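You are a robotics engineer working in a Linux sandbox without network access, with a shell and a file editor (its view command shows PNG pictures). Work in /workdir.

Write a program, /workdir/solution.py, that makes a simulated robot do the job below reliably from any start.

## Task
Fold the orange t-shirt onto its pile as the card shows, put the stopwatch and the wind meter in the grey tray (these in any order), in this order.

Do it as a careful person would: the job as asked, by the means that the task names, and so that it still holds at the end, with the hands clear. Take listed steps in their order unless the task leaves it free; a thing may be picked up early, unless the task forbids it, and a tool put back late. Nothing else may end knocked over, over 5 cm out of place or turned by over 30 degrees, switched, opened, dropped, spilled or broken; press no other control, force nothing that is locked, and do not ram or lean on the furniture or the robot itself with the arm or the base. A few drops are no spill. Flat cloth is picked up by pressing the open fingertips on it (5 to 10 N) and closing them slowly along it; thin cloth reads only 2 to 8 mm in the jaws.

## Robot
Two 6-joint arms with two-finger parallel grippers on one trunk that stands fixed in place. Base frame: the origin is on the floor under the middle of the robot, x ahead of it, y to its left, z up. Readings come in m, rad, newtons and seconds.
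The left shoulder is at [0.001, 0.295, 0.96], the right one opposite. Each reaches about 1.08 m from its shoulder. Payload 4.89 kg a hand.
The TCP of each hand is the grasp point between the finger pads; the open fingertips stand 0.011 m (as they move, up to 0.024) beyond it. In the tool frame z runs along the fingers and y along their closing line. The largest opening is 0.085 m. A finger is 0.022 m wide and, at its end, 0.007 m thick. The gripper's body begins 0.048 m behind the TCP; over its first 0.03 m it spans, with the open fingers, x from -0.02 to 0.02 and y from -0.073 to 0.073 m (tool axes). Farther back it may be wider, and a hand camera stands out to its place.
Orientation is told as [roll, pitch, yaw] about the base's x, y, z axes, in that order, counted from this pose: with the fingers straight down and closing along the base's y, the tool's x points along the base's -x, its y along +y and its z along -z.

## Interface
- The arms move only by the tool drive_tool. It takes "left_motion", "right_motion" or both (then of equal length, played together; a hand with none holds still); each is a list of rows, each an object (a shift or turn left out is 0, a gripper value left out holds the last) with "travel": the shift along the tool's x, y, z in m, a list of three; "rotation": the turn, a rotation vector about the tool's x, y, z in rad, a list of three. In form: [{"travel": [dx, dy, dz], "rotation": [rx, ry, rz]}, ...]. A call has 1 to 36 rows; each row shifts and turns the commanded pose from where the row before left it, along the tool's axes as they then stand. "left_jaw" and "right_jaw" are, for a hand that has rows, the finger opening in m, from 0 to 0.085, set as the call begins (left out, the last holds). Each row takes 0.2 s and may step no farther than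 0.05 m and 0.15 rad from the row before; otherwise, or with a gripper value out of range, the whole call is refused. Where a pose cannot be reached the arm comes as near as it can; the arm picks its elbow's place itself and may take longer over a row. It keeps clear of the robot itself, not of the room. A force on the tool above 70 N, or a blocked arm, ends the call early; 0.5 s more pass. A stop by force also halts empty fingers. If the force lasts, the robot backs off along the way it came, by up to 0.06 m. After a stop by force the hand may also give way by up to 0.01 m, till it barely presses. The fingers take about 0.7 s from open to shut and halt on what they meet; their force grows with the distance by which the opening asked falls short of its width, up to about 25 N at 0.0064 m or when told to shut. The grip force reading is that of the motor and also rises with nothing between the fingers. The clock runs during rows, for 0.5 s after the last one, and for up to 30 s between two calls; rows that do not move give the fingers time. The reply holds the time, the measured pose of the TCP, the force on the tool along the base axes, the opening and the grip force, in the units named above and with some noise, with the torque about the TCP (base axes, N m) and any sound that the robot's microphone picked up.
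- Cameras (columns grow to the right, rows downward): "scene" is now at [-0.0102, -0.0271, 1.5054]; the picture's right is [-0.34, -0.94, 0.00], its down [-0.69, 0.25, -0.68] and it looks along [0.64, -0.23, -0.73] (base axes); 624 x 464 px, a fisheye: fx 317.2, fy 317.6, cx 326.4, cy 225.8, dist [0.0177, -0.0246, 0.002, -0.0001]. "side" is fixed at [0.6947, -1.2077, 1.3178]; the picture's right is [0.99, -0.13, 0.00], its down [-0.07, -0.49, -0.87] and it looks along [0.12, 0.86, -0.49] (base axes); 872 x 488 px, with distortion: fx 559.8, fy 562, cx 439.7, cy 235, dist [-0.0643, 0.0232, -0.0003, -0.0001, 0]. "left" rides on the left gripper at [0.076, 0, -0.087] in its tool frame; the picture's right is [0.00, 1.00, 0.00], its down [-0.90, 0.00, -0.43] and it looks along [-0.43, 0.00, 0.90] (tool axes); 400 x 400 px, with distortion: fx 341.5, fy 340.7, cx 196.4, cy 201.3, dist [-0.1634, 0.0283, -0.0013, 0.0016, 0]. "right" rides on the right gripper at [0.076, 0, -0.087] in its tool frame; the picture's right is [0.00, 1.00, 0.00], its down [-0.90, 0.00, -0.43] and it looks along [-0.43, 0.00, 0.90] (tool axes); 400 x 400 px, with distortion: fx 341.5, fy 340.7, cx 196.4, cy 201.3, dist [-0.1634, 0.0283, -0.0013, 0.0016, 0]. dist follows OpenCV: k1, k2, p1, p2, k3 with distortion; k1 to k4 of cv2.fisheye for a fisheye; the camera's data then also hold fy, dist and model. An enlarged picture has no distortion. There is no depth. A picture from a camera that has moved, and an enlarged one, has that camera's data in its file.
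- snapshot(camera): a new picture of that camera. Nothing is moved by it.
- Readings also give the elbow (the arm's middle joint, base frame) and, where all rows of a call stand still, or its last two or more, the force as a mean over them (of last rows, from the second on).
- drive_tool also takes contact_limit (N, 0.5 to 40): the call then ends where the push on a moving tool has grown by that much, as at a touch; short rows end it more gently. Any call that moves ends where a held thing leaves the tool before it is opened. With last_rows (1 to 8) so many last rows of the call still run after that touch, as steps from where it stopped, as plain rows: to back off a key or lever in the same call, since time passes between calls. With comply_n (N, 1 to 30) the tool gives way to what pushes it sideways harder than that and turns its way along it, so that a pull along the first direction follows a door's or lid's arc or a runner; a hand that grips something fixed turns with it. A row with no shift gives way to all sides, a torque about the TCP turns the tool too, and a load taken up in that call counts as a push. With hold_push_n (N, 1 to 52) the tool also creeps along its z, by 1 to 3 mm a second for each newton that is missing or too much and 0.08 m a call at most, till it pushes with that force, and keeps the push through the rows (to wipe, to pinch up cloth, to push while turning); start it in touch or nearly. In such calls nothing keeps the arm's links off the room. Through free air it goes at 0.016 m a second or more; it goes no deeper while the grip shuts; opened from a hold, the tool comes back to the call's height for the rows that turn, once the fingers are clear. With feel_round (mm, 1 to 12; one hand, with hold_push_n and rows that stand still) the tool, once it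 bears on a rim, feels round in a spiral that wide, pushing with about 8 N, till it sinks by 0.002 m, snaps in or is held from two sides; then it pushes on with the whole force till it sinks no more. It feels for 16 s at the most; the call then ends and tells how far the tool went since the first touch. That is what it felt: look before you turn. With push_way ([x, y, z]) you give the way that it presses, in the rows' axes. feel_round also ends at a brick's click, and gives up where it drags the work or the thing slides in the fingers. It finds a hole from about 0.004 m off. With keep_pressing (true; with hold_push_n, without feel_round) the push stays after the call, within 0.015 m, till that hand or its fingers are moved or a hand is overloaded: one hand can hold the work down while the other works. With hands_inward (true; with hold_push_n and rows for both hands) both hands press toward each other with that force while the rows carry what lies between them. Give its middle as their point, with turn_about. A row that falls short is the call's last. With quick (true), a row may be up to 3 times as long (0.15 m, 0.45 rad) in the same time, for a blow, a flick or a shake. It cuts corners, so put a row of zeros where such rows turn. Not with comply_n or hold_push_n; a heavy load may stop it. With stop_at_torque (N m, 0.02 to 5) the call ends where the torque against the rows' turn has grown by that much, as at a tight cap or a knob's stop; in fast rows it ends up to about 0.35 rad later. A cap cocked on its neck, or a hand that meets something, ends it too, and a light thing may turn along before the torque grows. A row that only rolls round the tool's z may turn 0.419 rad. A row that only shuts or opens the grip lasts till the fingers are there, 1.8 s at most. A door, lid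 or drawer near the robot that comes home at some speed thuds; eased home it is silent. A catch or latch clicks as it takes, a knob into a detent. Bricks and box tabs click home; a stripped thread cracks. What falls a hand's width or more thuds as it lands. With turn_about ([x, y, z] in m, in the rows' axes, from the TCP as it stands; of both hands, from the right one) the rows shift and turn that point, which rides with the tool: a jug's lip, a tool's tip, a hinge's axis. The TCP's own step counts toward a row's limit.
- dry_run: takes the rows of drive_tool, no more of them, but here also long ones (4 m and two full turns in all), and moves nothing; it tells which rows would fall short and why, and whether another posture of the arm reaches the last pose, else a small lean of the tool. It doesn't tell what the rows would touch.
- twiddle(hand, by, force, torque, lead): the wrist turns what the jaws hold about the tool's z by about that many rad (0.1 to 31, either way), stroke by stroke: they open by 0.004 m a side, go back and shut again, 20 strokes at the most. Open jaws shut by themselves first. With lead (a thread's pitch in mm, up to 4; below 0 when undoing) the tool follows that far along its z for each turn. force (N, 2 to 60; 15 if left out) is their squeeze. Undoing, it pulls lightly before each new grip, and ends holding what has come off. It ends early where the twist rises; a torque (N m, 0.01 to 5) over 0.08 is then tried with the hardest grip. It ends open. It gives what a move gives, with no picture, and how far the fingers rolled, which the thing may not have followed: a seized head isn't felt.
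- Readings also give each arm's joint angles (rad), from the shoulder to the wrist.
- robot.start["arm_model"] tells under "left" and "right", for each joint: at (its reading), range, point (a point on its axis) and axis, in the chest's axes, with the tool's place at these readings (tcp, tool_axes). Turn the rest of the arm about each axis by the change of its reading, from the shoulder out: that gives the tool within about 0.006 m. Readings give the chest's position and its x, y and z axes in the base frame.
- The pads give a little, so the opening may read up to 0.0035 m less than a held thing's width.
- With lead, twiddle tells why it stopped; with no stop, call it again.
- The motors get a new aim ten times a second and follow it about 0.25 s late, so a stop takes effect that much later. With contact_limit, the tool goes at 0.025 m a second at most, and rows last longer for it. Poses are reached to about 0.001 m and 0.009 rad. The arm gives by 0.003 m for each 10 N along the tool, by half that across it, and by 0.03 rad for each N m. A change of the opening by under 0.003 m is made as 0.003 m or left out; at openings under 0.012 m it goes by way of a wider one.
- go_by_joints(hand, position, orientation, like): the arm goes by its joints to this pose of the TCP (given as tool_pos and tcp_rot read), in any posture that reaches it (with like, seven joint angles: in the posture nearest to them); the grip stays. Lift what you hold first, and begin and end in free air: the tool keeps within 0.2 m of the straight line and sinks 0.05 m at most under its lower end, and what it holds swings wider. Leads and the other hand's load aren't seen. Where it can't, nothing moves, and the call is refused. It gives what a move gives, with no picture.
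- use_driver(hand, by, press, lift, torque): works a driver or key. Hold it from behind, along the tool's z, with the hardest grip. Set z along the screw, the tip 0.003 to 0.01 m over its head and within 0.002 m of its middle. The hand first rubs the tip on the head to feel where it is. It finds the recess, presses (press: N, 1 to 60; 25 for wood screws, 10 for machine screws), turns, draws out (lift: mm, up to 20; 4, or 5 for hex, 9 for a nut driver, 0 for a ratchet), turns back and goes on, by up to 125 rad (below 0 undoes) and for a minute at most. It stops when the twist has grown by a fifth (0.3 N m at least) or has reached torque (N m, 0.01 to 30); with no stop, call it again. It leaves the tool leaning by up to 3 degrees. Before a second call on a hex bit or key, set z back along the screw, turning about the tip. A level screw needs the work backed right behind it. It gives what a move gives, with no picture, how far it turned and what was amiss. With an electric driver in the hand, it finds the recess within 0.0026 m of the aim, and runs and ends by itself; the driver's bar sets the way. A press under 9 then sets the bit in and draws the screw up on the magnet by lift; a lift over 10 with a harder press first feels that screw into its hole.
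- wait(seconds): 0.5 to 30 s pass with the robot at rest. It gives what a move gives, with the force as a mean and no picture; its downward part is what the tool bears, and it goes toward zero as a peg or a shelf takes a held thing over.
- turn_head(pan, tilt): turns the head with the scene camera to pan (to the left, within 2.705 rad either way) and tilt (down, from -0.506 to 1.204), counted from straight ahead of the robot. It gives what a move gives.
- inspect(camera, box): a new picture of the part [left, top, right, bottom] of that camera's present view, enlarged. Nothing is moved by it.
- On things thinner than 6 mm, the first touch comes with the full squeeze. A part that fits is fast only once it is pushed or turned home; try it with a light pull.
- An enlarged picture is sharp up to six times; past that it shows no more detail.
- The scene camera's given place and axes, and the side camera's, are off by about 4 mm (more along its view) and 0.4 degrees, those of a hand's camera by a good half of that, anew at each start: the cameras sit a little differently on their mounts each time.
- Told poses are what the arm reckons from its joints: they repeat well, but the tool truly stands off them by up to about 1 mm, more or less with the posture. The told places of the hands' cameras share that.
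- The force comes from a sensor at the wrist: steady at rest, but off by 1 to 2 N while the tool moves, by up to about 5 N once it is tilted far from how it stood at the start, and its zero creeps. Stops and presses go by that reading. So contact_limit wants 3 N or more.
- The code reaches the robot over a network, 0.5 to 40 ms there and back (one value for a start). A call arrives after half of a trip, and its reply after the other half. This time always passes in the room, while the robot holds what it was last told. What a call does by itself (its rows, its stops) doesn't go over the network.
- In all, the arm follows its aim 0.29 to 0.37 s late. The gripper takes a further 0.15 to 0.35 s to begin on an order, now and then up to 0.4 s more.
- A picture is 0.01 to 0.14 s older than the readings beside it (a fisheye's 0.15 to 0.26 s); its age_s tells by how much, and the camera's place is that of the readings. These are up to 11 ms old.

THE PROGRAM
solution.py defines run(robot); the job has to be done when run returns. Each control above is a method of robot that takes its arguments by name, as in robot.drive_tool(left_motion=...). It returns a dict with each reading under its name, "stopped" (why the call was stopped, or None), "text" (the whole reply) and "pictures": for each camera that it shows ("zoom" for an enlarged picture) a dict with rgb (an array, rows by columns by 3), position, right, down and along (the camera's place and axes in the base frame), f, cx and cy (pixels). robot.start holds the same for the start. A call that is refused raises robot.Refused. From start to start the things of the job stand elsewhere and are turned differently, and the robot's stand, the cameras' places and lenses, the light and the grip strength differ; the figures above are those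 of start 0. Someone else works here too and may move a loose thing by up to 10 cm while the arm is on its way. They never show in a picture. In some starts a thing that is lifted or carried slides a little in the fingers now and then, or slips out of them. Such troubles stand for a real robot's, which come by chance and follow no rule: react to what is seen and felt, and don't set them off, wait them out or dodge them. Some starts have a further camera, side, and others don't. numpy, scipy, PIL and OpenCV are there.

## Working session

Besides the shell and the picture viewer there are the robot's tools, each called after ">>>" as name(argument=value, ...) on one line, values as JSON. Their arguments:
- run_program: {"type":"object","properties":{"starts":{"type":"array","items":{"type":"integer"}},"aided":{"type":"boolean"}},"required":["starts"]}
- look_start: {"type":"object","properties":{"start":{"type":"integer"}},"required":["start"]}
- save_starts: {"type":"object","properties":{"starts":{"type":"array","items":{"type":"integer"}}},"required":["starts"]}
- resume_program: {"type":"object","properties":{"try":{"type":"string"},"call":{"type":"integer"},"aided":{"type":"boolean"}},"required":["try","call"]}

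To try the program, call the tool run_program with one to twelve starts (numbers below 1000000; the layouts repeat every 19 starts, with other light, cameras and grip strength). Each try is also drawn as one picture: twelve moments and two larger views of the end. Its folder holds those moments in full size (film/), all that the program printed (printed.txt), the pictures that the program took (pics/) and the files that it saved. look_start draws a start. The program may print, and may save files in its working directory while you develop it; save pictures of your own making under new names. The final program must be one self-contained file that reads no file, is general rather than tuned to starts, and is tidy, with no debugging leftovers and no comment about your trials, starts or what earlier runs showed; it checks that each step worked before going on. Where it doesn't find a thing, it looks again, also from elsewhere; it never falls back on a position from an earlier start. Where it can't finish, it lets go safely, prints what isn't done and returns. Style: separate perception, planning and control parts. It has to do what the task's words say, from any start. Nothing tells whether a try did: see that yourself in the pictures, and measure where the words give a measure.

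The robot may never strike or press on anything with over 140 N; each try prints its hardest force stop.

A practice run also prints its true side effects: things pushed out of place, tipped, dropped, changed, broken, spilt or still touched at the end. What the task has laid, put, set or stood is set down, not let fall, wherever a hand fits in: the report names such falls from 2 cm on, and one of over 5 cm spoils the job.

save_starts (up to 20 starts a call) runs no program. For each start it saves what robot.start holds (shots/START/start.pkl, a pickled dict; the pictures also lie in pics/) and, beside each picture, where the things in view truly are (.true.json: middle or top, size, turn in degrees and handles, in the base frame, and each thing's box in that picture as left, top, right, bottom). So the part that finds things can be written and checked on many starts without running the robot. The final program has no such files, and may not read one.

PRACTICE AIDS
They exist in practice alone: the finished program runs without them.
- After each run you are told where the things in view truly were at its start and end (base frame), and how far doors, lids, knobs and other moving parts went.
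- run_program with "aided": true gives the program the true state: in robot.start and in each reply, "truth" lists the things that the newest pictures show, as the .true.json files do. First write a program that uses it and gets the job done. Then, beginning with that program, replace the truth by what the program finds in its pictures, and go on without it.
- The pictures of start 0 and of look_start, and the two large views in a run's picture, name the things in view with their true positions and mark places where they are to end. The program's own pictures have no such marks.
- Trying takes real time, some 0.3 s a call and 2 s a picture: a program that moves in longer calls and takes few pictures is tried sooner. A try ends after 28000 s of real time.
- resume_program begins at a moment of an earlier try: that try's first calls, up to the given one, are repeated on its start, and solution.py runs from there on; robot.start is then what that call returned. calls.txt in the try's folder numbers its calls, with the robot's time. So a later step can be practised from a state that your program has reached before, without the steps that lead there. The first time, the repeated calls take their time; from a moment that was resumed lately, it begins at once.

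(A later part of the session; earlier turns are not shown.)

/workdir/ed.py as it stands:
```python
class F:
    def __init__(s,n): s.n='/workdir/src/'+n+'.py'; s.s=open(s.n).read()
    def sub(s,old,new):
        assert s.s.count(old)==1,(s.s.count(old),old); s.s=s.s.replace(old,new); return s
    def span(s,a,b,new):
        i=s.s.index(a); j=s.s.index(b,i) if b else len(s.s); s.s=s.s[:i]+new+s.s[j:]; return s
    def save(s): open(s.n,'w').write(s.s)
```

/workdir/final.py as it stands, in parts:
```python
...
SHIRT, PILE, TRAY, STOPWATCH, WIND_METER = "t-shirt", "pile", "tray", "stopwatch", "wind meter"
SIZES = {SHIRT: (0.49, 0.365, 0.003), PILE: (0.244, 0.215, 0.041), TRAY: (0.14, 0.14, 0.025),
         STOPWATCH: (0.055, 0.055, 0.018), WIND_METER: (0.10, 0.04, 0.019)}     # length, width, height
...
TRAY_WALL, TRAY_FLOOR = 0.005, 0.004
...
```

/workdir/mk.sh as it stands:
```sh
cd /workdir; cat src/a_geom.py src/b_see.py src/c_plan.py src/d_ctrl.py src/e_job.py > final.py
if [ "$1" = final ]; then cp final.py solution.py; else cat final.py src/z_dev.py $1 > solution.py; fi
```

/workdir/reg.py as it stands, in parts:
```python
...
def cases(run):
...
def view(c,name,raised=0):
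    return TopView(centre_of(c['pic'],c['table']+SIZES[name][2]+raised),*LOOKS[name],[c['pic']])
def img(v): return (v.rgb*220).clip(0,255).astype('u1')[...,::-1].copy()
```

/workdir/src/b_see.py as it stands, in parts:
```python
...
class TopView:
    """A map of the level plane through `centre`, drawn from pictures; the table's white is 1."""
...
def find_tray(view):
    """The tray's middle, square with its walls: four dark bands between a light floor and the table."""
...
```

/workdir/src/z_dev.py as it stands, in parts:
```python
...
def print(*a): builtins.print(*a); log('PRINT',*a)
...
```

```bash
cd /workdir; cat src/d_ctrl.py
```

```text
# --------------------------------------------------------------------------
# Control
# --------------------------------------------------------------------------

STILL_ROW = {"travel": [0, 0, 0], "rotation": [0, 0, 0]}
MOST_ROWS = 36
SHUT = 0.0
USUAL_TABLE = 0.75               # the table's height until it has been touched


class Hands:
    """Moves the two arms and keeps their latest readings."""

    def __init__(self, robot):
        self.robot = robot
        self.readings = robot.start
        chest = np.array(robot.start["chest position"])
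        self.arms = {h: Arm(robot.start["arm_model"][h], chest) for h in HANDS}
        self.rests = {h: rest_pose(self.arms[h]) for h in HANDS}
        self.jaws = dict.fromkeys(HANDS, WIDE_OPEN)
        self.table = USUAL_TABLE

    def pose(self, hand):
        axes = Rotation.from_euler("xyz", self.readings[hand + "_tcp_rot"]).as_matrix() @ TOOL_DOWN
        return np.array(self.readings[hand + "_tool_pos"], float), axes

    def opening(self, hand):
        return self.readings[hand + "_opening"]

    def tip(self, hand):
        p, axes = self.pose(hand)
        return p + tip_length(self.opening(hand)) * axes[:, 2]

    def holds(self, hand):
        return self.jaws[hand] == SHUT and self.opening(hand) > 0.0015

    def drive(self, rows, jaws, **options):
        """One call of drive_tool; gives the reason why it was stopped, if it was."""
        self.jaws.update(jaws)
        options.update({h + "_motion": rows[h] for h in rows})
        options.update({h + "_jaw": float(jaws[h]) for h in jaws})
        self.readings = self.robot.drive_tool(**options)
        return self.readings.get("stopped")

    def set_jaws(self, jaws, rows=1, **options):
        self.drive({h: [STILL_ROW] * rows for h in jaws}, jaws, **options)

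    def follow(self, keys, step=0.04, turn=0.13, jaws=(), rest=0, **options):
        """Pass through the poses `keys` of each hand; tells whether no touch and no lost grip stopped the way."""
        last = {h: self.pose(h) for h in keys}
        poses = {h: way + way[-1:] * rest for h, way in subdivide(last, keys, step, turn).items()}
        while all(poses.values()):
            rows = {h: [{"travel": (axes.T @ (q - p)).tolist(),
                         "rotation": Rotation.from_matrix(axes.T @ next_axes).as_rotvec().tolist()}
                        for (p, axes), (q, next_axes) in zip([last[h]] + way, way[:MOST_ROWS])] for h, way in poses.items()}
            stopped = self.drive(rows, dict(jaws), **options)
            if stopped:
                alarm = re.search(r"row (\d+).*left the tool", stopped)
                if not alarm or any(self.jaws[h] == SHUT and not self.holds(h) for h in keys):
                    return False
                last = {h: self.pose(h) for h in keys}
                poses = subdivide(last, {h: way[int(alarm[1]):] for h, way in poses.items()}, step, turn)
            else:
                last = {h: way[:MOST_ROWS][-1] for h, way in poses.items()}
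                poses = {h: way[MOST_ROWS:] for h, way in poses.items()}
        return True

    def feel(self, hand, pose):
        """Go toward `pose` till something is touched; tells whether it was. A jolt can pass for a touch, so it is done twice."""
        for attempt in range(4):
            before = self.pose(hand)[0]
            if self.follow({hand: [pose]}, 0.005, contact_limit=7 if attempt else 5):
                return False
            if attempt and np.linalg.norm(self.pose(hand)[0] - before) < 0.002:
                break
        return True

    def rise(self, hands, height):
        self.follow({h: [shifted(self.pose(h), height * UP)] for h in hands})

    def travel(self, goals, jaws=(), holding=()):
        """Bring hands to `goals`, well above the table; an idle hand goes to rest."""
        goals = {h: goals.get(h, self.rests[h]) for h in HANDS if h not in holding}
        for _ in range(2):
            now = {h: self.pose(h) for h in HANDS}
            ways = (free_ways(self.arms, now, goals, self.rests, self.table + 0.13)
                    or free_ways(self.arms, now, goals, self.rests, self.table + 0.06))
            if ways is None:
                raise Trouble("the arms are in each other's way")
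            if not self.follow(ways, 0.049, 0.145, {**dict.fromkeys(ways, WIDE_OPEN), **dict(jaws)}, rest=1):
                raise Trouble("an arm was stopped on its way")
            if all(np.linalg.norm(self.pose(h)[0] - goals[h][0]) < 0.03 for h in goals):
                return
        raise Trouble("an arm did not get where it was sent")

    def rest(self):
        self.travel({})

    def touch_table(self, hand, spot):
        """Measure the table's height with the open fingertips."""
        pose = standing(spot, grip_frame(unit(flat(spot - self.arms[hand].base))), WIDE_OPEN)
        self.travel({hand: shifted(pose, 0.05 * UP)})
        if not self.feel(hand, shifted(pose, -0.05 * UP)):
            raise Trouble("the table is not where it seemed to be")
        self.table = self.tip(hand)[2]
        self.rise([hand], 0.04)

    def pinch(self, aims, opening, thickness, holding=()):
        """Press the open fingertips on cloth of this thickness at each (point, axes) and close them along it."""
        poses = {h: standing(point + thickness * UP, axes, opening) for h, (point, axes) in aims.items()}
        self.travel({h: shifted(poses[h], 0.015 * UP) for h in poses}, dict.fromkeys(poses, opening), holding)
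        self.follow({h: [poses[h]] for h in poses})
        self.set_jaws(dict.fromkeys(poses, SHUT), 2, hold_push_n=6)
        for force in (8, 10, None):
            missed = [h for h in poses if not -0.0013 < self.opening(h) - thickness < 0.007]
            if not missed:
                return
            self.set_jaws(dict.fromkeys(missed, opening))
            if force:
                self.follow({h: [poses[h]] for h in missed})
                self.set_jaws(dict.fromkeys(missed, opening), 4, hold_push_n=force)
                self.set_jaws(dict.fromkeys(missed, SHUT), 2, hold_push_n=force)
        raise Trouble("the cloth does not come up between the fingers")

    def pinch_both(self, plan, opening, thickness):
        """The two pinches that begin a plan: at once, or the first hand leaning aside for the second."""
        first, second = plan.first, other(plan.first)
        aims = {h: (plan.tips[h][0], plan.axes[h][int(h == second)]) for h in HANDS}
        if gap(*(self.arms[h].solve(*tip_pose(*aims[h])) for h in HANDS)) > ARM_GAP - 0.004:
            self.pinch(aims, opening, thickness)
            return
        self.pinch({first: aims[first]}, opening, thickness)
        self.follow({first: [standing(plan.tips[first][1] + (thickness + 0.005) * UP, plan.axes[first][1], SHUT)]})
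        self.pinch({second: aims[second]}, opening, thickness, [first])

    def lay_cloth(self, plan, stages, release):
        """Take the pinched cloth through a plan, in stages of (last key, step, rows of rest), and slip out of it."""
        begin = 2
        for end, step, rest in stages:
            if not self.follow(plan.poses(begin, end), step, rest=rest) or not all(map(self.holds, HANDS)):
                raise Trouble("the shirt slipped from a hand or caught on something")
            begin = end
        self.set_jaws(dict.fromkeys(HANDS, release))
        self.follow(plan.poses(begin), 0.025)

    def slide(self, hand, plan):
        """Press on a thing with the open fingertips and take it along the plan's way."""
        opening, force = 0.08, 15
        poses = [standing(*key, opening) for key in zip(plan.tips[hand], plan.axes[hand])]
        self.travel({hand: shifted(poses[0], 0.02 * UP)}, {hand: opening})
        self.follow({hand: poses[:1]}, 0.01)
        self.set_jaws({hand: opening}, 5, hold_push_n=force)
        sunk = (self.pose(hand)[0] - poses[0][0]) * UP
        if abs(sunk[2]) < 0.015:
            self.follow({hand: [shifted(pose, sunk) for pose in poses[1:]]}, 0.02, 0.09, hold_push_n=force)
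        self.follow({hand: [shifted(self.pose(hand), 0.06 * UP)]}, jaws={hand: WIDE_OPEN})

    def push(self, hand, plan):
        """Come down behind a thing, push it along the plan's way and draw back."""
        poses = plan.poses(0, None, WIDE_OPEN)[hand]
        self.travel({hand: shifted(poses[0], 0.07 * UP)})
        if not self.feel(hand, poses[1]) and self.follow({hand: poses[2:-2]}, 0.02, 0.07, contact_limit=15):
            self.follow({hand: poses[-2:]})
        else:
            self.rise([hand], 0.09)

    def take(self, hand, pose, width, opening):
        """Come down along the fingers to `pose`, or as far as can be, and grip; tells whether this width is held."""
        self.follow({hand: [shifted(pose, -0.03 * pose[1][:, 2])]}, jaws={hand: opening})
        if self.feel(hand, pose):
            self.rise([hand], 0.005)
        self.set_jaws({hand: SHUT}, 2)
        if self.holds(hand) and abs(self.opening(hand) - width) < 0.008:
            return True
        self.release(hand, opening)
        return False

    def lower(self, hand, pose):
        """Bring what is held over `pose` and lower it till it touches; tells whether it did so at about that height."""
        self.follow({hand: [shifted(pose, (self.pose(hand)[0] - pose[0]) * UP)]}, rest=1)
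        return self.feel(hand, shifted(pose, -0.012 * UP)) and self.holds(hand) and self.pose(hand)[0][2] < pose[0][2] + 0.011

    def release(self, hand, opening):
        """Open the fingers and draw them out along themselves."""
        self.set_jaws({hand: opening})
        p, axes = self.pose(hand)
        self.follow({hand: [(p - 0.06 * axes[:, 2], axes)]}, 0.03)

    def let_go(self):
        """Lower whatever is held onto the table, open the fingers and lift them clear."""
        held = list(filter(self.holds, HANDS))
        if held:
            height = min(self.tip(h)[2] for h in held) - self.table - 0.004
            self.follow({h: [shifted(self.pose(h), -height * UP)] for h in held}, 0.02, contact_limit=5)
            self.set_jaws({h: min(self.opening(h) + 0.02, WIDE_OPEN) for h in held})
            self.rise(held, 0.08)


class Eyes:
    """Aims the cameras, keeps a map of the table and searches it."""

    LOOKS = {SHIRT: (0.6, 0.4, 0.002), PILE: (0.4, 0.22, 0.0015), TRAY: (0.35, 0.15, 0.001),
             STOPWATCH: (0.3, 0.15, 0.001), WIND_METER: (0.3, 0.15, 0.001)}      # height, half the side, cell

    def __init__(self, hands):
        self.hands, self.arms = hands, hands.arms
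        self.map = None

    def snapshot(self, camera):
        picture = dict(self.hands.robot.snapshot(camera=camera)["pictures"][camera])
        picture["arms"] = np.vstack([self.arms[h].spheres(*self.hands.pose(h), self.hands.opening(h)) for h in HANDS])
        return picture

    def survey(self):
        """Draw a new map of the table from the head's camera, with the hands out of its way."""
        self.hands.rest()
        self.map = TopView([0.55, 0, self.hands.table + 0.005], 1.35, 0.005, [])
        for pan in (-0.8, 0.8, 0):
            self.hands.robot.turn_head(pan=pan, tilt=0.8)
            self.map.add(self.snapshot("scene"))

    def picture_of(self, point, height, hand=None, along=None):
        """A picture from a hand's camera, taken from straight above `point` if it can be."""
        views = {h: view_pose(arm, arm.solve(*self.hands.pose(h)), point, height, along) for h, arm in self.arms.items()}
        hand = hand or min(HANDS, key=lambda h: views[h][0] + 0.1 * strain(self.arms[h], [point], 0.7))
        self.hands.travel({hand: views[hand][1]})
        picture = self.snapshot(hand)
        self.map.add(picture)
        return picture

    def view_of(self, name, point, picture, raised=0.0):
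        """What a picture shows round `point`, at the height of the named thing's top."""
        return TopView([*point[:2], self.hands.table + SIZES[name][2] + raised], *self.LOOKS[name][1:], [picture])

    def look(self, name, point, hand=None, along=None, raised=0.0):
        top = np.array([*point[:2], self.hands.table + SIZES[name][2]])
        return self.view_of(name, point, self.picture_of(top, self.LOOKS[name][0], hand, along), raised)

    def reach(self):
        """How far each cell of the map lies from the nearer shoulder."""
        return np.min([distance(self.map.points, arm.base) for arm in self.arms.values()], 0)

    def explore(self, near):
        """Look with a hand at the nearest patch by the table that the map does not show; tells whether there was one."""
        view = self.map
        table = view.hull(view.morph(view.bare() | view.colour(SHIRT), cv2.MORPH_CLOSE, 0.025))
        hidden = (view.space(~view.seen) > 0.03) & view.morph(table, cv2.MORPH_DILATE, 0.2)
        spots = view.points[hidden & (np.abs(self.reach() - 0.68) < 0.3) & (view.points[..., 0] > 0.1)]
        if len(spots):
            self.picture_of(spots[distance(spots, near).argmin()], 0.55)
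        return len(spots) > 0

    def likely_places(self, name, guess):
        """Where to look for a thing: at `guess`, then wherever a map hints at it."""
        if guess:
            yield guess.origin
            self.survey()
        ruled_out = self.reach() > 1.2
        for _ in range(8):
            place = glimpse(name, self.map.without(ruled_out))
            if place is not None:
                yield place
                ruled_out |= distance(self.map.points, place) < half_span(name)
            elif not self.explore(guess.origin if guess else self.map.centre):
                return

    def locate(self, name, guess, hand=None, raised=0.0):
        """The frame of the thing named, on the table's top, from a close look that has it near its middle."""
        for place in self.likely_places(name, guess):
            for _ in range(3):
                view = self.look(name, place, hand, guess.ahead if guess and name == SHIRT else None, raised)
                frame = find(name, view)
                if frame and distance(frame.origin, place) < 0.05:
                    return Frame([*frame.origin[:2], self.hands.table], frame.angle)
                last, place = place, frame.origin if frame else glimpse(name, view)
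                if place is None or distance(place, last) < 0.01:
                    break
        raise Trouble(f"the {name} is not to be found")
```

```bash
cd /workdir; cat src/e_job.py src/z_dev.py; cat exp/e15.py
```

```text
# --------------------------------------------------------------------------
# The job
# --------------------------------------------------------------------------

class Job:
    """The steps of the job, each checked before the next."""

    def __init__(self, robot):
        self.hands = Hands(robot)
        self.eyes = Eyes(self.hands)
        self.arms = self.hands.arms
        self.at = {}             # where each thing on the table was last seen
        self.homes = {}          # where the things belong that are moved aside for the folding
        self.table_top = False   # the cells of the map that are known to be table
        self.doubted = None      # where the tray was last thought to have gone from
        self.packet = 0.0        # how far the folded shirt raises the pile's outline
        self.undone = ["folding the t-shirt onto its pile", "putting the wind meter in the tray",
                       "putting the stopwatch in the tray"]

    def do(self):
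        self.look_over()
        layout = choose_layout(self.arms, self.at[SHIRT], self.at[PILE], self.clearance(self.at))
        self.make_room(layout)
        strip, width = self.fold_sides(layout)
        self.fold_onto_pile(self.fetch_pile(layout, strip, width))
        self.undone.pop(0)
        self.put_back()
        self.stow()
        self.hands.rest()

    def give_up(self, trouble):
        """Let go, tidy up as far as can be and tell what is left."""
        print("Stopped because", trouble)
        for step in (self.hands.let_go, self.put_back, self.hands.rest):
            try:
                step()
            except (Trouble, self.hands.robot.Refused) as further:
                print("While tidying up:", further)
        print("Not done:", "; ".join(self.undone + [f"putting the {name} back" for name in self.homes]))

    def places(self, names):
        return {name: self.at[name] for name in names if name in self.at}

    def see(self, name, hand=None):
        self.at[name] = self.eyes.locate(name, self.at.get(name), hand, self.packet * (name == PILE))
        return self.at[name]

    def free(self, movable):
        """The cells of the map that are bare table, or will be once the things `movable` are gone."""
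        view = self.eyes.map
        self.table_top = self.table_top | view.bare() | footprints(view.points, self.at, 0.018)
        staying = footprints(view.points, self.places(set(SIZES) - set(movable)), 0.02)
        return view.morph(self.table_top, cv2.MORPH_CLOSE, 0.025) & ~staying

    def clearance(self, movable, overhang=0.0):
        """A function that tells how far points lie inside such table, or within `overhang` beyond its edge."""
        view, free = self.eyes.map, self.free(movable)
        inland = view.depth(view.hull(self.free(SIZES)))
        depth = np.minimum(view.depth(free | (inland < overhang / 2)), inland + overhang)
        return lambda points: depth[view.cells(points)]

    def spot(self, start, size, hands, allowed, passable):
        """The nearest free spot for the hands among the cells `allowed`, with a way to it over the things `passable`."""
        for _ in range(5):
            place = free_spot(self.eyes.map, self.free(()) & allowed, self.free(passable), start, size,
                              [self.arms[h] for h in hands])
            if place:
                return place
            if not self.eyes.explore(self.at[TRAY].origin):
                break
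        raise Trouble("there is no free place on the table")

    def look_over(self):
        """Find all the things, and the table's height."""
        self.hands.follow({h: [shifted(self.hands.pose(h), max(self.hands.table + 0.39 - self.hands.pose(h)[0][2], 0) * UP)]
                           for h in HANDS})
        self.eyes.survey()
        for name in (SHIRT, STOPWATCH, WIND_METER, PILE, TRAY):
            self.see(name)
        spot = self.spot(self.at[TRAY], 0.07, HANDS, True, self.at).origin
        self.hands.touch_table(handiest(self.arms, [spot]), spot)
        self.at = {name: Frame([*f.origin[:2], self.hands.table], f.angle) for name, f in self.at.items()}

    def make_room(self, layout):
        """Move aside what stands in the way of the folding."""
        needed = self.at[SHIRT], self.at[PILE], layout
        allowed = elbow_room(self.eyes.map.points, *needed) > 0
        for name in (TRAY, WIND_METER, STOPWATCH):
            place = self.at[name].origin
            if elbow_room(place, *needed) < half_span(name):
                hands = [h for h in HANDS if distance(place, self.arms[h].base) < 0.95] or [handiest(self.arms, [place])]
                size, passable = (half_span(name), [TRAY]) if name == TRAY else (half_span(name) + 0.02, self.at)
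                spot = self.spot(self.at[name], size, hands, allowed, passable)
                self.move(name, spot, 0.025)

    def fold_sides(self, layout):
        """Fold both sides and sleeves to the shirt's back; gives the strip's frame and width."""
        shirt = self.see(SHIRT)
        for _ in range(3):
            plan = plan_sides_in(self.arms, shirt, layout.strip, layout.side, layout.hem_hand, layout.sides_in)
            if plan.slack < -0.008:
                raise Trouble("the shirt lies out of reach")
            self.hands.pinch_both(plan, SIDE_OPENING, SIZES[SHIRT][2])
            self.hands.lay_cloth(plan, [(8, 0.04, 2), (12, 0.03, 0), (16, 0.025, 0)], 0.018)
            self.at.pop(SHIRT, None)
            view = self.eyes.look(SHIRT, layout.strip.origin, along=layout.strip.ahead, raised=0.004)
            strip, length, width, excess = measure_fold(view, layout.strip.angle)
            strip.origin[2] = self.hands.table
            if abs(length - SIZES[SHIRT][0]) < 0.04 and abs(width - 0.2) < 0.025 and excess < 0.025:
                return strip, width
            shirt = strip.moved(0, layout.side * ((width - FOLD_WIDTH) / 2 - 0.006))
        raise Trouble("the shirt's sides do not stay folded in")

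    def fetch_pile(self, layout, strip, width):
        """Slide the pile to where both hands reach it; gives the plan for laying the shirt on it there."""
        hand = handiest(self.arms, [self.at[PILE].origin])
        pile = self.homes[PILE] = self.see(PILE, hand)
        for _ in range(3):
            self.hands.slide(hand, plan_slide(self.arms, hand, slide_way(pile, pile.toward(layout.pile, 1.05))))
            self.at[PILE] = layout.pile
            pile = self.see(PILE, hand)
            plan = plan_halving(self.arms, strip, width, pile, layout.edges, layout.halving)
            if plan.slack > -0.006 and distance(pile.origin, layout.pile.origin) < 0.04:
                return plan
        raise Trouble("the pile does not come within reach of both hands")

    def fold_onto_pile(self, plan):
        """Fold the strip in half, hem underneath, onto the pile, and measure the packet."""
        self.hands.pinch_both(plan, CROSS_OPENING, 2 * SIZES[SHIRT][2])
        self.hands.lay_cloth(plan, [(3, 0.025, 0), (8, 0.035, 3), (14, 0.025, 0)], 0.024)
        self.packet, pile = 0.017, self.at[PILE]
        frame, length, width, excess = measure_fold(self.eyes.look(PILE, pile.origin, raised=self.packet), pile.angle)
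        if max(length - SIZES[PILE][0], width - SIZES[PILE][1]) > 0.04 or excess > 0.025:
            raise Trouble(f"the shirt lies untidily on the pile, {length:.2f} by {width:.2f} m")

    def put_back(self):
        """Bring the pile and the tray back to where they stood."""
        if PILE in self.homes:
            self.push_pile(self.homes[PILE])
            del self.homes[PILE]
        if TRAY in self.homes:
            self.move(TRAY, self.homes[TRAY], 0.015)
            del self.homes[TRAY]

    def push_pile(self, home):
        """Push the pile home by its walls, so that nothing presses on the shirt."""
        hand = handiest(self.arms, [home.origin])
        for _ in range(10):
            push = next_push(self.arms, hand, self.at[PILE], home, self.clearance([PILE], 0.11))
            if push is None:
                break
            plan, self.at[PILE] = push
            self.hands.push(hand, plan)
            self.see(PILE, hand)
        if distance(self.at[PILE].origin, home.origin) > 0.04 or abs(wrap(self.at[PILE].angle - home.angle)) > 0.3:
            raise Trouble("the pile does not go back to its place")

    def move(self, name, goal, tolerance):
        """Carry a thing to a place on the table."""
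        hand = handiest(self.arms, [self.at[name].origin, goal.origin])
        for _ in range(6):
            if distance(self.see(name, hand).origin, goal.origin) < tolerance:
                return
            if name == TRAY:
                self.homes.setdefault(TRAY, self.at[TRAY])
            self.carry(name, goal, hand)
        raise Trouble(f"the {name} could not be moved")

    def stow(self):
        """Put the wind meter in the tray, and the stopwatch beside it."""
        for _ in range(14):
            hand = handiest(self.arms, [self.at[name].origin for name in (TRAY, WIND_METER, STOPWATCH)])
            tray, wind_meter = self.see(TRAY, hand), self.see(WIND_METER, hand)
            beside, spare = stopwatch_place(tray, wind_meter)
            if in_tray(tray, WIND_METER, wind_meter) and (spare > 0.001 or stowed_beside(tray, wind_meter, self.at[STOPWATCH])):
                self.undone = ["putting the stopwatch in the tray"]
                if stowed_beside(tray, wind_meter, self.see(STOPWATCH, hand)):
                    self.undone = []
                    return
                name, goal = STOPWATCH, beside
            else:
                name, goal = WIND_METER, wind_meter_place(tray, self.at[STOPWATCH])
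            self.bring(name, goal)
        raise Trouble(f"the {name} does not get into the tray")

    def bring(self, name, goal):
        """One try at taking a thing into the tray or, if no hand reaches both well, at bringing it nearer."""
        thing = self.at[name]
        hand = handiest(self.arms, [thing.origin, goal.origin])
        if distance(goal.origin, self.arms[hand].base) > 1.02:
            hand = other(hand)
        if distance(thing.origin, self.arms[hand].base) < 0.93:
            self.carry(name, goal, hand, self.at[TRAY])
        else:
            spot = self.spot(thing, half_span(name) + 0.02, [hand], True, self.at)
            self.carry(name, spot, handiest(self.arms, [thing.origin, spot.origin]))

    def ground(self, point):
        """How far above the table a small thing lies at this point."""
        return TRAY_FLOOR * footprints(point, self.places((SHIRT, TRAY)), 0.0)

    def approach(self, name, goal, hand, width):
        """Hover over a thing and follow it if it has moved; gives the plan and the poses for carrying it."""
        for _ in range(3):
            start = self.at[name]
            plan = plan_carry(self.arms, hand, name, start, goal, self.at[PILE])
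            if plan.slack < -0.008:
                raise Trouble(f"the {name} lies out of reach")
            tips = plan.tips[hand] + (0.012 if name == TRAY else 0.003) * UP
            poses = [standing(tip, axes, width) for tip, axes in zip(tips, plan.axes[hand])]
            self.hands.travel({hand: shifted(poses[0], -0.11 * poses[0][1][:, 2])})
            if name == TRAY:
                return plan, poses
            seen = find(name, self.eyes.view_of(name, start.origin, self.eyes.snapshot(hand), self.ground(start.origin)))
            if seen is None:
                break
            if distance(seen.origin, start.origin) < 0.006:
                return plan, poses
            self.at[name] = Frame([*seen.origin[:2], self.hands.table], seen.angle)
        return None, None

    def carry(self, name, goal, hand, tray=None):
        """One try at taking a thing to `goal`, low over the table; the caller looks where it has ended.

        If it cannot be set down there, or the `tray` for it has gone, it is taken back.
        """
        hands, width = self.hands, TRAY_WALL if name == TRAY else SIZES[name][1]
        plan, poses = self.approach(name, goal, hand, width)
        if plan is None:
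            return
        first, last = (shifted(poses[k], self.ground(plan.tips[hand][k]) * (name != TRAY) * UP) for k in (0, -1))
        if not hands.take(hand, first, width, width + 0.026):
            return
        opening = 0.03 if name == TRAY else width + 0.006
        things = self.places({TRAY, STOPWATCH, WIND_METER} - {name})
        heights = np.full(len(poses), 0.006) if name == TRAY else carry_heights(plan.tips[hand], things)
        way = [shifted(pose, height * UP) for pose, height in zip(poses, heights)]
        if hands.follow({hand: way}, 0.03, rest=1) and hands.holds(hand):
            last = self.aim(name, hand, last, heights[-1], tray) if tray else last
            if last and hands.lower(hand, last):
                self.at[name] = goal
                hands.release(hand, opening)
                return
            if hands.holds(hand):
                hands.follow({hand: way[::-1]}, 0.03)
        if hands.holds(hand):
            hands.feel(hand, shifted(hands.pose(hand), -0.06 * UP))
        offset = flat(self.at[name].origin - plan.tips[hand][0])
        self.at[name] = Frame([*(hands.tip(hand) + offset)[:2], hands.table], self.at[name].angle)
        hands.release(hand, opening)

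    def aim(self, name, hand, pose, height, tray):
        """The pose for setting a thing down, allowing for how it lies in the fingers; None if the tray has gone."""
        grip, picture = Frame(self.hands.tip(hand), heading(left_of(pose[1][:, 1]))), self.eyes.snapshot(hand)
        confirmed = self.doubted and distance(self.doubted.origin, tray.origin) < 0.01
        if not confirmed and tray_has_gone(self.eyes.view_of(TRAY, tray.origin, picture), tray):
            self.doubted = tray
            return None
        underside = self.eyes.view_of(name, grip.origin, picture, height - SIZES[name][2])
        return shifted(pose, -place_in_hand(underside, name, grip) * grip.ahead)


def run(robot):
    job = Job(robot)
    try:
        job.do()
    except (Trouble, robot.Refused) as trouble:
        job.give_up(trouble)


import builtins, time, sys, traceback, pickle
_log=open('log.txt','w'); _t0=time.time(); _n=[0]; _J=[]; _T={}; _U=[]; _P=[]
def log(*a): builtins.print(*a,file=_log,flush=True)
def print(*a): builtins.print(*a); log('PRINT',*a)
def fu(F):
    if F is None: return None
    if not _U: return [*F.origin[:2].round(3).tolist(),round(np.degrees(F.angle))]
    return [*_U[0].local(F.origin).round(3).tolist(),round(np.degrees(wrap(F.angle-_U[0].angle)))]
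def _truth(r):
    N={'folded orange t-shirt':PILE,'open day tray':TRAY,'stopwatch':STOPWATCH,'wind meter':WIND_METER}; _T.clear()
    for t in r.get('truth') or []:
        if 'centre' not in t: continue
        if t['name'] in N:
            n=N[t['name']]
            if n==PILE and t['centre'][2]<0.76: n='low'
            _T[n]=Frame(t['centre'],np.radians(t['yaw']+90))
        elif t['name']=='orange t-shirt': _T['cloth']=t
def _wrap():
    g=globals(); d=Hands.drive
    def drive(s,rows,jaws,**o):
        r=d(s,rows,jaws,**o); l=s.readings; f=sys._getframe(1); names=[]
        while f and len(names)<3:
            if f.f_code.co_name not in('follow','drive','w'): names.append(f.f_code.co_name)
            f=f.f_back
        log('<'.join(names[:2]),'t=%.1f r=%.0f'%(l['time_s'],time.time()-_t0),*['|%s %s F%s op %.4f g %.0f'%(h[0],np.round(l[h+'_tool_pos'],3).tolist(),l[h+'_force'],l[h+'_opening'],l[h+'_grasp_force']) for h in rows],[(k,str(v)[:130]) for k,v in l.items() if 'short' in k or 'sound' in k or (k=='stopped' and v)] or '')
        return r
    Hands.drive=drive
    def after(obj,name,fn):
        o=obj[name] if isinstance(obj,dict) else getattr(obj,name)
        def w(*a,**k):
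            t=time.process_time(); r=o(*a,**k)
            try: fn(r,a,time.process_time()-t)
            except Exception: log(traceback.format_exc())
            return r
        if isinstance(obj,dict): obj[name]=w
        else: setattr(obj,name,w)
    def save(v,tag,mark=None):
        _n[0]+=1; im=(v.rgb*220).clip(0,255).astype('u1')[...,::-1].copy()
        if mark is not None:
            F,L,W=mark; i,j=v.cells(np.array([F.at(a*L/2,b*W/2) for a,b in((-1,-1),(-1,1),(1,1),(1,0),(1.3,0),(1,0),(1,-1))])); cv2.polylines(im,[np.stack([j,i],-1).astype('i4')],True,(255,0,0),1)
        cv2.imwrite('m_%02d_%s.png'%(_n[0],tag.replace(' ','')),im)
    def found(r,a,t):
        n,v=a
        if n==SHIRT and r and not _U: _U.append(r.moved(-0.854))
        e=''
        if r and n in _T:
            T=_T[n]; q=r.facing(T.angle,{TRAY:np.pi/2,WIND_METER:np.pi}.get(n,2*np.pi)); e='err %s %.0f'%((1000*(q.origin-T.origin)[:2]).round(),np.degrees(wrap(q.angle-T.angle)))
            if n==PILE: e+=' top %s low %s'%(fu(T),fu(_T.get('low')))
        log('FOUND',n,fu(r),e,'m_%02d'%(_n[0]+1)); save(v,n,r and (r,*SIZES[n][:2]))
        if n==PILE: cloth()
    def cloth():
        if 'cloth' in _T and PILE in _T and _T['cloth']['top_z']>0.79:
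            t=_T['cloth']; P=_T[PILE]; log('TRUE  top %.3f'%(t['top_z']-0.781),(1000*P.local(t['centre'])).round(),[[*(1000*P.local(c)).round().astype(int).tolist(),round(1000*(c[2]-0.781))] for c in t['own_corners']+[t['neck']]])
    def measured(r,a,t): log('FOLD ',fu(r[0]),'L %.3f W %.3f out %.3f'%r[1:],'m_%02d'%(_n[0]+1)); save(a[0],'fold',r[:3]); cloth()
    after(g,'find',found); after(g,'measure_fold',measured)
    after(g,'glimpse',lambda r,a,t:log('GLIMPSE',a[0],r if r is None else fu(Frame(r,0))[:2],'cpu %.1f'%t))
    def inhand(r,a,t): log('INHAND %.4f'%r,'true %.4f'%a[2].local(_T[a[1]].origin)[0] if a[1] in _T else '','m_%02d'%(_n[0]+1)); save(a[0],'hand',(a[2],*SIZES[a[1]][:2]))
    after(g,'place_in_hand',inhand)
    def gone(r,a,t):
        v,T=a; ins=0.07-np.abs(T.local(v.points)).max(-1); b=(np.abs(ins-0.009)<0.003)&v.seen
        log('GONE',r,'cells',b.sum(),np.percentile(v.rgb[b].max(-1),[10,40,60,90]).round(2) if b.any() else '','true %.3f'%distance(T.origin,_T[TRAY].origin) if TRAY in _T else '','m_%02d'%(_n[0]+1)); save(v,'gone',(T,.14,.14))
    after(g,'tray_has_gone',gone)
    for n in('plan_slide','plan_carry','plan_halving','plan_sides_in'):
        after(g,n,lambda p,a,t,n=n:log('plan',n,'cost %.2f slack %.3f'%(p.cost,p.slack),p.flips,p.first,'cpu %.1f'%t))
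    after(g,'choose_layout',lambda L,a,t:log('LAYOUT',fu(L.strip),L.side,L.hem_hand,fu(L.pile),L.edges,'cpu %.0f'%t))
    def spot(r,a,t):
        log('SPOT ',fu(r)); v=copy.copy(a[0]); v.rgb=v.rgb*np.where(a[1][...,None],[0.7,1,0.7],np.where(a[2][...,None],[0.7,0.7,1],1)); save(v,'map',r and (r,2*a[4],2*a[4]))
    after(g,'free_spot',spot)
    after(g,'plan_push',lambda p,a,t:log('PUSH  wall %.1f off %.3f to'%a[2:4],fu(a[4][-1]),'slack %.3f'%p.slack))
    after(Hands,'touch_table',lambda r,a,t:log('TABLE %.4f'%a[0].table))
    after(Eyes,'snapshot',lambda r,a,t:_P.append(r))
_wrap()
class _R:
    def __init__(s,r): s.r=r
    def __getattr__(s,n): return getattr(s.r,n)
    def snapshot(s,camera):
        r=s.r.snapshot(camera=camera); _truth(r); return r
_run=run
def run(robot):
    try: _run(_R(robot))
    except Exception: log(traceback.format_exc()); builtins.print('CRASH')
    pickle.dump(_P,open('pics.pkl','wb')); log('END')


def slide2(self, hand, plan, force, step):
    opening = 0.08
    poses = [standing(*key, opening) for key in zip(plan.tips[hand], plan.axes[hand])]
    self.travel({hand: shifted(poses[0], 0.02 * UP)}, {hand: opening})
    self.follow({hand: poses[:1]}, 0.01)
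    self.set_jaws({hand: opening}, 5, hold_push_n=force)
    sunk = (self.pose(hand)[0] - poses[0][0]) * UP
    self.follow({hand: [shifted(pose, sunk) for pose in poses[1:]]}, step, 0.09, hold_push_n=force)
    self.follow({hand: [shifted(self.pose(hand), 0.06 * UP)]}, jaws={hand: WIDE_OPEN})
def do(self):
    self.look_over()
    home=self.at[PILE]; layout=Layout(self.at[SHIRT],1,'left',home.moved(-0.16),HANDS)
    self.make_room(layout)
    for force,step in ((15,0.02),(15,0.005),(8,0.02),(25,0.02),(15,0.02)):
        for goal in (layout.pile,home):
            pile=self.at[PILE]; log('SLIDE',force,step)
            slide2(self.hands,'left',plan_slide(self.arms,'left',[pile.toward(goal,s) for s in np.linspace(0,1,4)]),force,step)
            self.at[PILE]=goal; self.see(PILE,'left')
Job.do=do
```

```bash
cd /workdir; sh mk.sh; grep -vE "^plan plan_carry" runs/024_start9/log.txt | cut -c1-200 | head -60; cat /tmp/r1.py; cat runs/024_start9/printed.txt
```

```text
look_over<do t=1.7 r=3 |l [0.646, 0.039, 1.14] F[0.0, -0.1, -0.1] op 0.0850 g 0 |r [0.601, -0.49, 1.14] F[0.3, 0.3, -0.8] op 0.0850 g 0 
travel<rest t=7.8 r=13 |l [0.212, 0.812, 1.16] F[0.2, -0.2, 0.2] op 0.0850 g 0 |r [0.211, -0.812, 1.16] F[0.7, -0.3, -0.3] op 0.0850 g 0 
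GLIMPSE t-shirt [0.834, -0.223] cpu 0.0
travel<picture_of t=19.6 r=40 |l [0.212, 0.812, 1.16] F[0.3, 0.0, 0.2] op 0.0850 g 0 |r [0.75, -0.185, 1.248] F[-1.1, -0.5, 1.1] op 0.0850 g 0 
FOUND t-shirt [0.854, 0.0, 0]  m_01
GLIMPSE stopwatch [0.851, -0.365] cpu 0.0
travel<picture_of t=24.0 r=50 |l [0.212, 0.812, 1.16] F[-0.1, 0.1, 0.3] op 0.0850 g 0 |r [0.877, -0.556, 0.964] F[-0.8, 0.9, 0.1] op 0.0850 g 0 
FOUND stopwatch [0.865, -0.374, -97] err [ 0. -0.] -9 m_02
GLIMPSE wind meter [0.693, -0.313] cpu 0.0
travel<picture_of t=27.5 r=57 |l [0.212, 0.812, 1.16] F[-0.2, 0.1, -0.1] op 0.0850 g 0 |r [0.719, -0.503, 0.966] F[-0.5, 0.8, 0.1] op 0.0850 g 0 
FOUND wind meter [0.694, -0.319, 93] err [ 2. -1.] 0 m_03
GLIMPSE pile [0.987, 0.411] cpu 0.0
travel<picture_of t=35.7 r=71 |l [0.903, 0.159, 1.091] F[1.9, 0.8, 0.2] op 0.0850 g 0 |r [0.213, -0.812, 1.159] F[0.6, -0.2, -0.5] op 0.0850 g 0 
FOUND pile [0.958, 0.407, 0] err [-6.  0.] -1 top [0.965, 0.407, 1] low [0.973, 0.412, -1] m_04
GLIMPSE tray [0.735, 0.345] cpu 8.2
travel<picture_of t=47.4 r=110 |l [0.722, 0.076, 1.02] F[0.8, 0.2, 0.8] op 0.0850 g 0 |r [0.212, -0.812, 1.16] F[0.1, 0.0, -0.3] op 0.0850 g 0 
FOUND tray None  m_05
GLIMPSE tray None cpu 4.0
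GLIMPSE tray None cpu 7.9
travel<picture_of t=71.0 r=172 |l [0.21, 0.811, 1.159] F[0.1, 0.0, -0.4] op 0.0850 g 0 |r [0.504, -0.685, 1.202] F[0.5, 0.6, -1.2] op 0.0850 g 0 
GLIMPSE tray None cpu 7.7
travel<picture_of t=82.3 r=199 |l [0.504, 0.685, 1.201] F[-1.2, -0.1, -0.3] op 0.0850 g 0 |r [0.212, -0.811, 1.16] F[0.5, -0.3, 0.4] op 0.0850 g 0 
GLIMPSE tray [1.1, 0.905] cpu 7.9
travel<picture_of t=95.6 r=231 |l [0.991, 0.628, 1.035] F[2.1, 1.1, 0.5] op 0.0850 g 0 |r [0.212, -0.811, 1.16] F[0.0, 0.3, -0.1] op 0.0850 g 0 
FOUND tray None  m_06
GLIMPSE tray None cpu 3.8
GLIMPSE tray [0.955, 0.79] cpu 7.8
travel<picture_of t=114.1 r=273 |l [0.923, 0.511, 1.023] F[0.8, 1.0, 0.6] op 0.0850 g 0 |r [0.212, -0.811, 1.16] F[0.0, 0.0, -0.5] op 0.0850 g 0 
FOUND tray None  m_07
GLIMPSE tray None cpu 3.6
GLIMPSE tray None cpu 7.6
travel<picture_of t=134.3 r=322 |l [0.572, 0.917, 1.201] F[-1.0, -0.4, 0.6] op 0.0850 g 0 |r [0.212, -0.811, 1.16] F[0.2, 0.0, 0.1] op 0.0850 g 0 
GLIMPSE tray None cpu 7.2
PRINT Stopped because the tray is not to be found
travel<rest t=147.0 r=350 |l [0.212, 0.81, 1.16] F[-0.1, 0.1, 0.0] op 0.0850 g 0 |r [0.212, -0.811, 1.16] F[0.2, -0.1, 0.3] op 0.0850 g 0 
PRINT Not done: folding the t-shirt onto its pile; putting the wind meter in the tray; putting the stopwatch in the tray
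END
import os,sys; os.chdir('/workdir')
src=open('reg.py').read().replace("open('src/b_see.py').read()","open('src/b_see.py').read().replace('    if score > 0.11','    S.append((score,half-nominal,np.degrees(angle)))\\n    if score > 0.11')")
S=[]; exec(src)
for run in sorted(glob.glob('runs/023_*'))[int(sys.argv[1])::2]:
    pics,C=cases(run); o=[]
    for c in [c for c in C if c['line'].startswith('FOUND tray')][::3]:
            f=find_tray(view(c,TRAY)); o.append('%.2f(%.0f,%.0f)'%(S[-1][0],1e4*S[-1][1],S[-1][2]))
    print(run,' '.join(o),flush=True)
Stopped because the tray is not to be found
Not done: folding the t-shirt onto its pile; putting the wind meter in the tray; putting the stopwatch in the tray
```

View /workdir/runs/024_start9/m_05_tray.png

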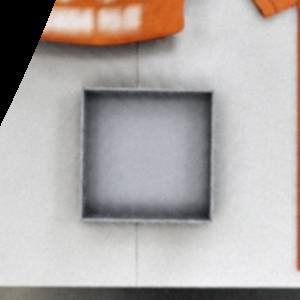

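```bash
cd /workdir; export OMP_NUM_THREADS=1 OPENBLAS_NUM_THREADS=1; cat > /tmp/r2.py <<'EOF'
import os,sys; os.chdir('/workdir')
src=open('reg.py').read().replace("open('src/b_see.py').read()","open('src/b_see.py').read().replace('        return score.max(), angle','        k=np.unravel_index(score.argmax(),score.shape); S.append((round(float(score.max()),3),round(np.degrees(angle)),round(half,4),np.round([c[k] for c in contrasts],2),round(float(floor[k]),2),round(float(blemish[k]),3),k))\\n        return score.max(), angle')")
S=[]; exec(src)
pics,C=cases('runs/024_start9')
c=[c for c in C if c['line'].startswith('FOUND tray')][0]
v=view(c,TRAY); print(find_tray(v))
for s in S: print(s)
print(np.round(v.rgb[150,70:110].max(-1),2)); print(np.round(v.rgb[150,195:230].max(-1),2))
print(np.round(v.rgb[75:110,150].max(-1),2)); print(np.round(v.rgb[200:235,150].max(-1),2))
print(v.rgb[150,150], np.ptp(v.rgb[120:180,120:180],axis=-1).mean())
cv2.imwrite('/tmp/a.png',cv2.resize(img(v),None,fx=3,fy=3))
EOF
python3 /tmp/r2.py
```

```text
None
(0.156, 0, 0.067, array([0.24, 0.19, 0.15, 0.29], dtype=float32), 0.85, 0.019, (np.int64(161), np.int64(149)))
(0.181, 5, 0.067, array([0.21, 0.21, 0.19, 0.24], dtype=float32), 0.85, 0.019, (np.int64(155), np.int64(150)))
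(0.11, 10, 0.067, array([0.12, 0.13, 0.14, 0.14], dtype=float32), 0.85, 0.019, (np.int64(155), np.int64(149)))
(0.055, 15, 0.067, array([0.07, 0.07, 0.07, 0.08], dtype=float32), 0.85, 0.02, (np.int64(154), np.int64(149)))
(0.025, 20, 0.067, array([0.04, 0.04, 0.04, 0.06], dtype=float32), 0.85, 0.02, (np.int64(154), np.int64(148)))
(0.014, 25, 0.067, array([0.03, 0.03, 0.03, 0.05], dtype=float32), 0.85, 0.02, (np.int64(154), np.int64(148)))
(0.008, 30, 0.067, array([0.02, 0.02, 0.02, 0.04], dtype=float32), 0.85, 0.02, (np.int64(154), np.int64(149)))
(0.004, 35, 0.067, array([0.02, 0.02, 0.02, 0.04], dtype=float32), 0.85, 0.019, (np.int64(154), np.int64(150)))
(0.001, 40, 0.067, array([0.01, 0.03, 0.01, 0.04], dtype=float32), 0.85, 0.019, (np.int64(156), np.int64(149)))
(0.004, 45, 0.067, array([0.01, 0.03, 0.02, 0.04], dtype=float32), 0.85, 0.019, (np.int64(157), np.int64(149)))
(0.007, 50, 0.067, array([0.02, 0.02, 0.02, 0.04], dtype=float32), 0.85, 0.019, (np.int64(155), np.int64(150)))
(0.01, 55, 0.067, array([0.02, 0.03, 0.02, 0.04], dtype=float32), 0.85, 0.019, (np.int64(155), np.int64(149)))
(0.018, 60, 0.067, array([0.03, 0.04, 0.03, 0.04], dtype=float32), 0.85, 0.02, (np.int64(156), np.int64(148)))
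(0.029, 65, 0.067, array([0.04, 0.05, 0.04, 0.04], dtype=float32), 0.85, 0.02, (np.int64(156), np.int64(148)))
(0.044, 70, 0.067, array([0.06, 0.07, 0.06, 0.06], dtype=float32), 0.85, 0.019, (np.int64(156), np.int64(149)))
(0.077, 75, 0.067, array([0.09, 0.1 , 0.09, 0.1 ], dtype=float32), 0.85, 0.019, (np.int64(155), np.int64(150)))
(0.145, 80, 0.067, array([0.16, 0.16, 0.16, 0.16], dtype=float32), 0.85, 0.019, (np.int64(155), np.int64(149)))
(0.178, 85, 0.067, array([0.19, 0.18, 0.27, 0.19], dtype=float32), 0.85, 0.02, (np.int64(154), np.int64(149)))
(0.077, 5, np.float64(0.064), array([0.1 , 0.09, 0.1 , 0.09], dtype=float32), 0.85, 0.019, (np.int64(158), np.int64(149)))
(0.092, 5, np.float64(0.0655), array([0.12, 0.1 , 0.1 , 0.11], dtype=float32), 0.85, 0.019, (np.int64(157), np.int64(149)))
(0.096, 5, np.float64(0.067), array([0.13, 0.11, 0.1 , 0.14], dtype=float32), 0.85, 0.019, (np.int64(156), np.int64(150)))
(0.08, 5, np.float64(0.0685), array([0.11, 0.12, 0.09, 0.12], dtype=float32), 0.85, 0.019, (np.int64(156), np.int64(150)))
(0.056, 5, np.float64(0.07), array([0.13, 0.09, 0.06, 0.07], dtype=float32), 0.85, 0.019, (np.int64(160), np.int64(150)))
(0.07, 1, np.float64(0.067), array([0.31, 0.05, 0.05, 0.24], dtype=float32), 0.85, 0.022, (np.int64(158), np.int64(145)))
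(0.077, 2, np.float64(0.067), array([0.18, 0.08, 0.08, 0.13], dtype=float32), 0.85, 0.019, (np.int64(160), np.int64(149)))
(0.072, 3, np.float64(0.067), array([0.11, 0.1 , 0.07, 0.16], dtype=float32), 0.85, 0.019, (np.int64(155), np.int64(149)))
(0.092, 4, np.float64(0.067), array([0.12, 0.12, 0.1 , 0.14], dtype=float32), 0.85, 0.019, (np.int64(155), np.int64(150)))
(0.096, 5, np.float64(0.067), array([0.13, 0.11, 0.1 , 0.14], dtype=float32), 0.85, 0.019, (np.int64(156), np.int64(150)))
(0.093, 6, np.float64(0.067), array([0.11, 0.11, 0.11, 0.12], dtype=float32), 0.85, 0.019, (np.int64(156), np.int64(149)))
(0.077, 7, np.float64(0.067), array([0.09, 0.09, 0.1 , 0.1 ], dtype=float32), 0.85, 0.019, (np.int64(156), np.int64(149)))
(0.062, 8, np.float64(0.067), array([0.07, 0.08, 0.09, 0.08], dtype=float32), 0.85, 0.019, (np.int64(156), np.int64(149)))
(0.054, 9, np.float64(0.067), array([0.07, 0.07, 0.07, 0.08], dtype=float32), 0.85, 0.02, (np.int64(154), np.int64(149)))
[0.84 0.85 0.84 0.82 0.82 0.81 0.79 0.79 0.78 0.77 0.76 0.74 0.75 0.8
 0.78 0.68 0.56 0.49 0.45 0.43 0.43 0.45 0.47 0.5  0.51 0.54 0.57 0.58
 0.59 0.61 0.65 0.68 0.7  0.73 0.76 0.76 0.76 0.75 0.75 0.77]
[0.69 0.68 0.67 0.67 0.67 0.66 0.67 0.65 0.61 0.58 0.55 0.54 0.5  0.45
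 0.39 0.33 0.3  0.34 0.48 0.66 0.78 0.77 0.75 0.75 0.77 0.78 0.78 0.79
 0.81 0.83 0.84 0.86 0.88 0.89 0.9 ]
[0.83 0.81 0.8  0.79 0.77 0.76 0.74 0.72 0.72 0.71 0.69 0.69 0.72 0.77
 0.79 0.71 0.55 0.42 0.35 0.34 0.32 0.33 0.37 0.41 0.45 0.5  0.55 0.57
 0.6  0.62 0.64 0.66 0.66 0.66 0.68]
[0.76 0.75 0.72 0.69 0.66 0.64 0.6  0.58 0.55 0.52 0.51 0.48 0.46 0.45
 0.43 0.42 0.41 0.43 0.49 0.6  0.72 0.76 0.7  0.64 0.65 0.68 0.7  0.72
 0.76 0.8  0.83 0.84 0.84 0.84 0.86]
[0.80515414 0.817208   0.84778476] 0.038996235
```

```bash
cd /workdir; export OMP_NUM_THREADS=1 OPENBLAS_NUM_THREADS=1; cat > /tmp/p1.py <<'EOF'
from ed import F
f=F('b_see')
f.sub('nominal = SIZES[TRAY][0] / 2 - 0.005 + 2 * view.cell','nominal = SIZES[TRAY][0] / 2 - TRAY_WALL + 2 * (view.cell - 0.001)')
f.save()
f=F('d_ctrl')
f.sub('USUAL_TABLE = 0.75 ','USUAL_TABLE = 0.74 ')
f.save()
EOF
PYTHONPATH=. python3 /tmp/p1.py
cat > /tmp/r1.py <<'EOF'
import os,sys; os.chdir('/workdir')
src=open('reg.py').read().replace("open('src/b_see.py').read()","open('src/b_see.py').read().replace('    if score > 0.17','    S.append((score,half-nominal,np.degrees(angle)))\\n    if score > 0.17')")
S=[]; exec(src)
for run in sorted(glob.glob('runs/02[34]_*'))[int(sys.argv[1])::2]:
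    pics,C=cases(run); o=[]
    T=[c for c in C if c['line'].startswith('FOUND tray')]
    for c,tab in [(T[0],.73),(T[0],.74),(T[0],.75),(T[-1],.74)]:
        v=view(c,TRAY); v=TopView([*v.centre[:2],tab+.025],.15,.001,[c['pic']])
        f=find_tray(v); o.append('%.2f(%3.0f,%3.0f)'%(S[-1][0],1e4*S[-1][1],S[-1][2]))
    print(run,' '.join(o),flush=True)
EOF
(python3 /tmp/r1.py 0 > /tmp/o0 & python3 /tmp/r1.py 1 > /tmp/o1; wait); cat /tmp/o0 /tmp/o1
```

```text
runs/023_start0 0.31( 15, 74) 0.33(  0, 74) 0.35(-15, 74) 0.31(  0, 74)
runs/023_start11 0.29( 30, 45) 0.29( 15, 45) 0.29(  0, 45) 0.29( 15, 45)
runs/023_start17 0.20( 30,  6) 0.31( 30,  5) 0.31(  0,  5) 0.32( 15,  5)
runs/023_start3 0.30( 30, 18) 0.34( 15, 18) 0.35(  0, 18) 0.37( 15, 18)
runs/023_start5 0.38( 30,  7) 0.37( 15,  7) 0.36(  0,  7) 0.37( 15,  7)
runs/023_start7 0.31( 30, 68) 0.31( 15, 68) 0.31(  0, 68) 0.29( 15, 68)
runs/024_start0 0.30( 30, 75) 0.33(  0, 74) 0.34(-15, 74) 0.33(  0, 74)
runs/024_start12 0.33( 30,  3) 0.34( 15,  3) 0.32(  0,  3) 0.34( 15,  3)
runs/024_start5 0.35( 30,  7) 0.38( 15,  7) 0.36(  0,  7) 0.37( 15,  7)
runs/024_start7 0.29( 30, 68) 0.30( 15, 68) 0.30(  0, 68) 0.32( 15, 68)
runs/023_start1 0.33( 30,  1) 0.33( 15,  1) 0.30(  0,  1) 0.31( 15,  1)
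runs/023_start13 0.38( 30, 47) 0.41( 15, 47) 0.38(  0, 47) 0.41( 15, 47)
runs/023_start2 0.30( 30, 86) 0.32( 15, 86) 0.32(  0, 86) 0.29( 15, 86)
runs/023_start4 0.30( 30, 87) 0.33( 15, 87) 0.34(  0, 87) 0.35( 15, 87)
runs/023_start6 0.35( 30,  2) 0.33( 15,  2) 0.30(-15,  2) 0.33( 15,  2)
runs/023_start8 0.27( 30, 41) 0.31( 15, 41) 0.31(  0, 41) 0.25( 15, 41)
runs/024_start10 0.24( 30, 78) 0.24( 15, 78) 0.24(  0, 78) 0.28( 15, 78)
runs/024_start26 0.27( 30, 69) 0.34( 15, 68) 0.37(  0, 69) 0.29( 15, 69)
runs/024_start6 0.35( 30,  2) 0.34( 15,  2) 0.29(-15,  2) 0.34( 15,  2)
runs/024_start9 0.28( 30, -1) 0.27(  0, -1) 0.29(-15, -1) -0.00( 30, 89)
```

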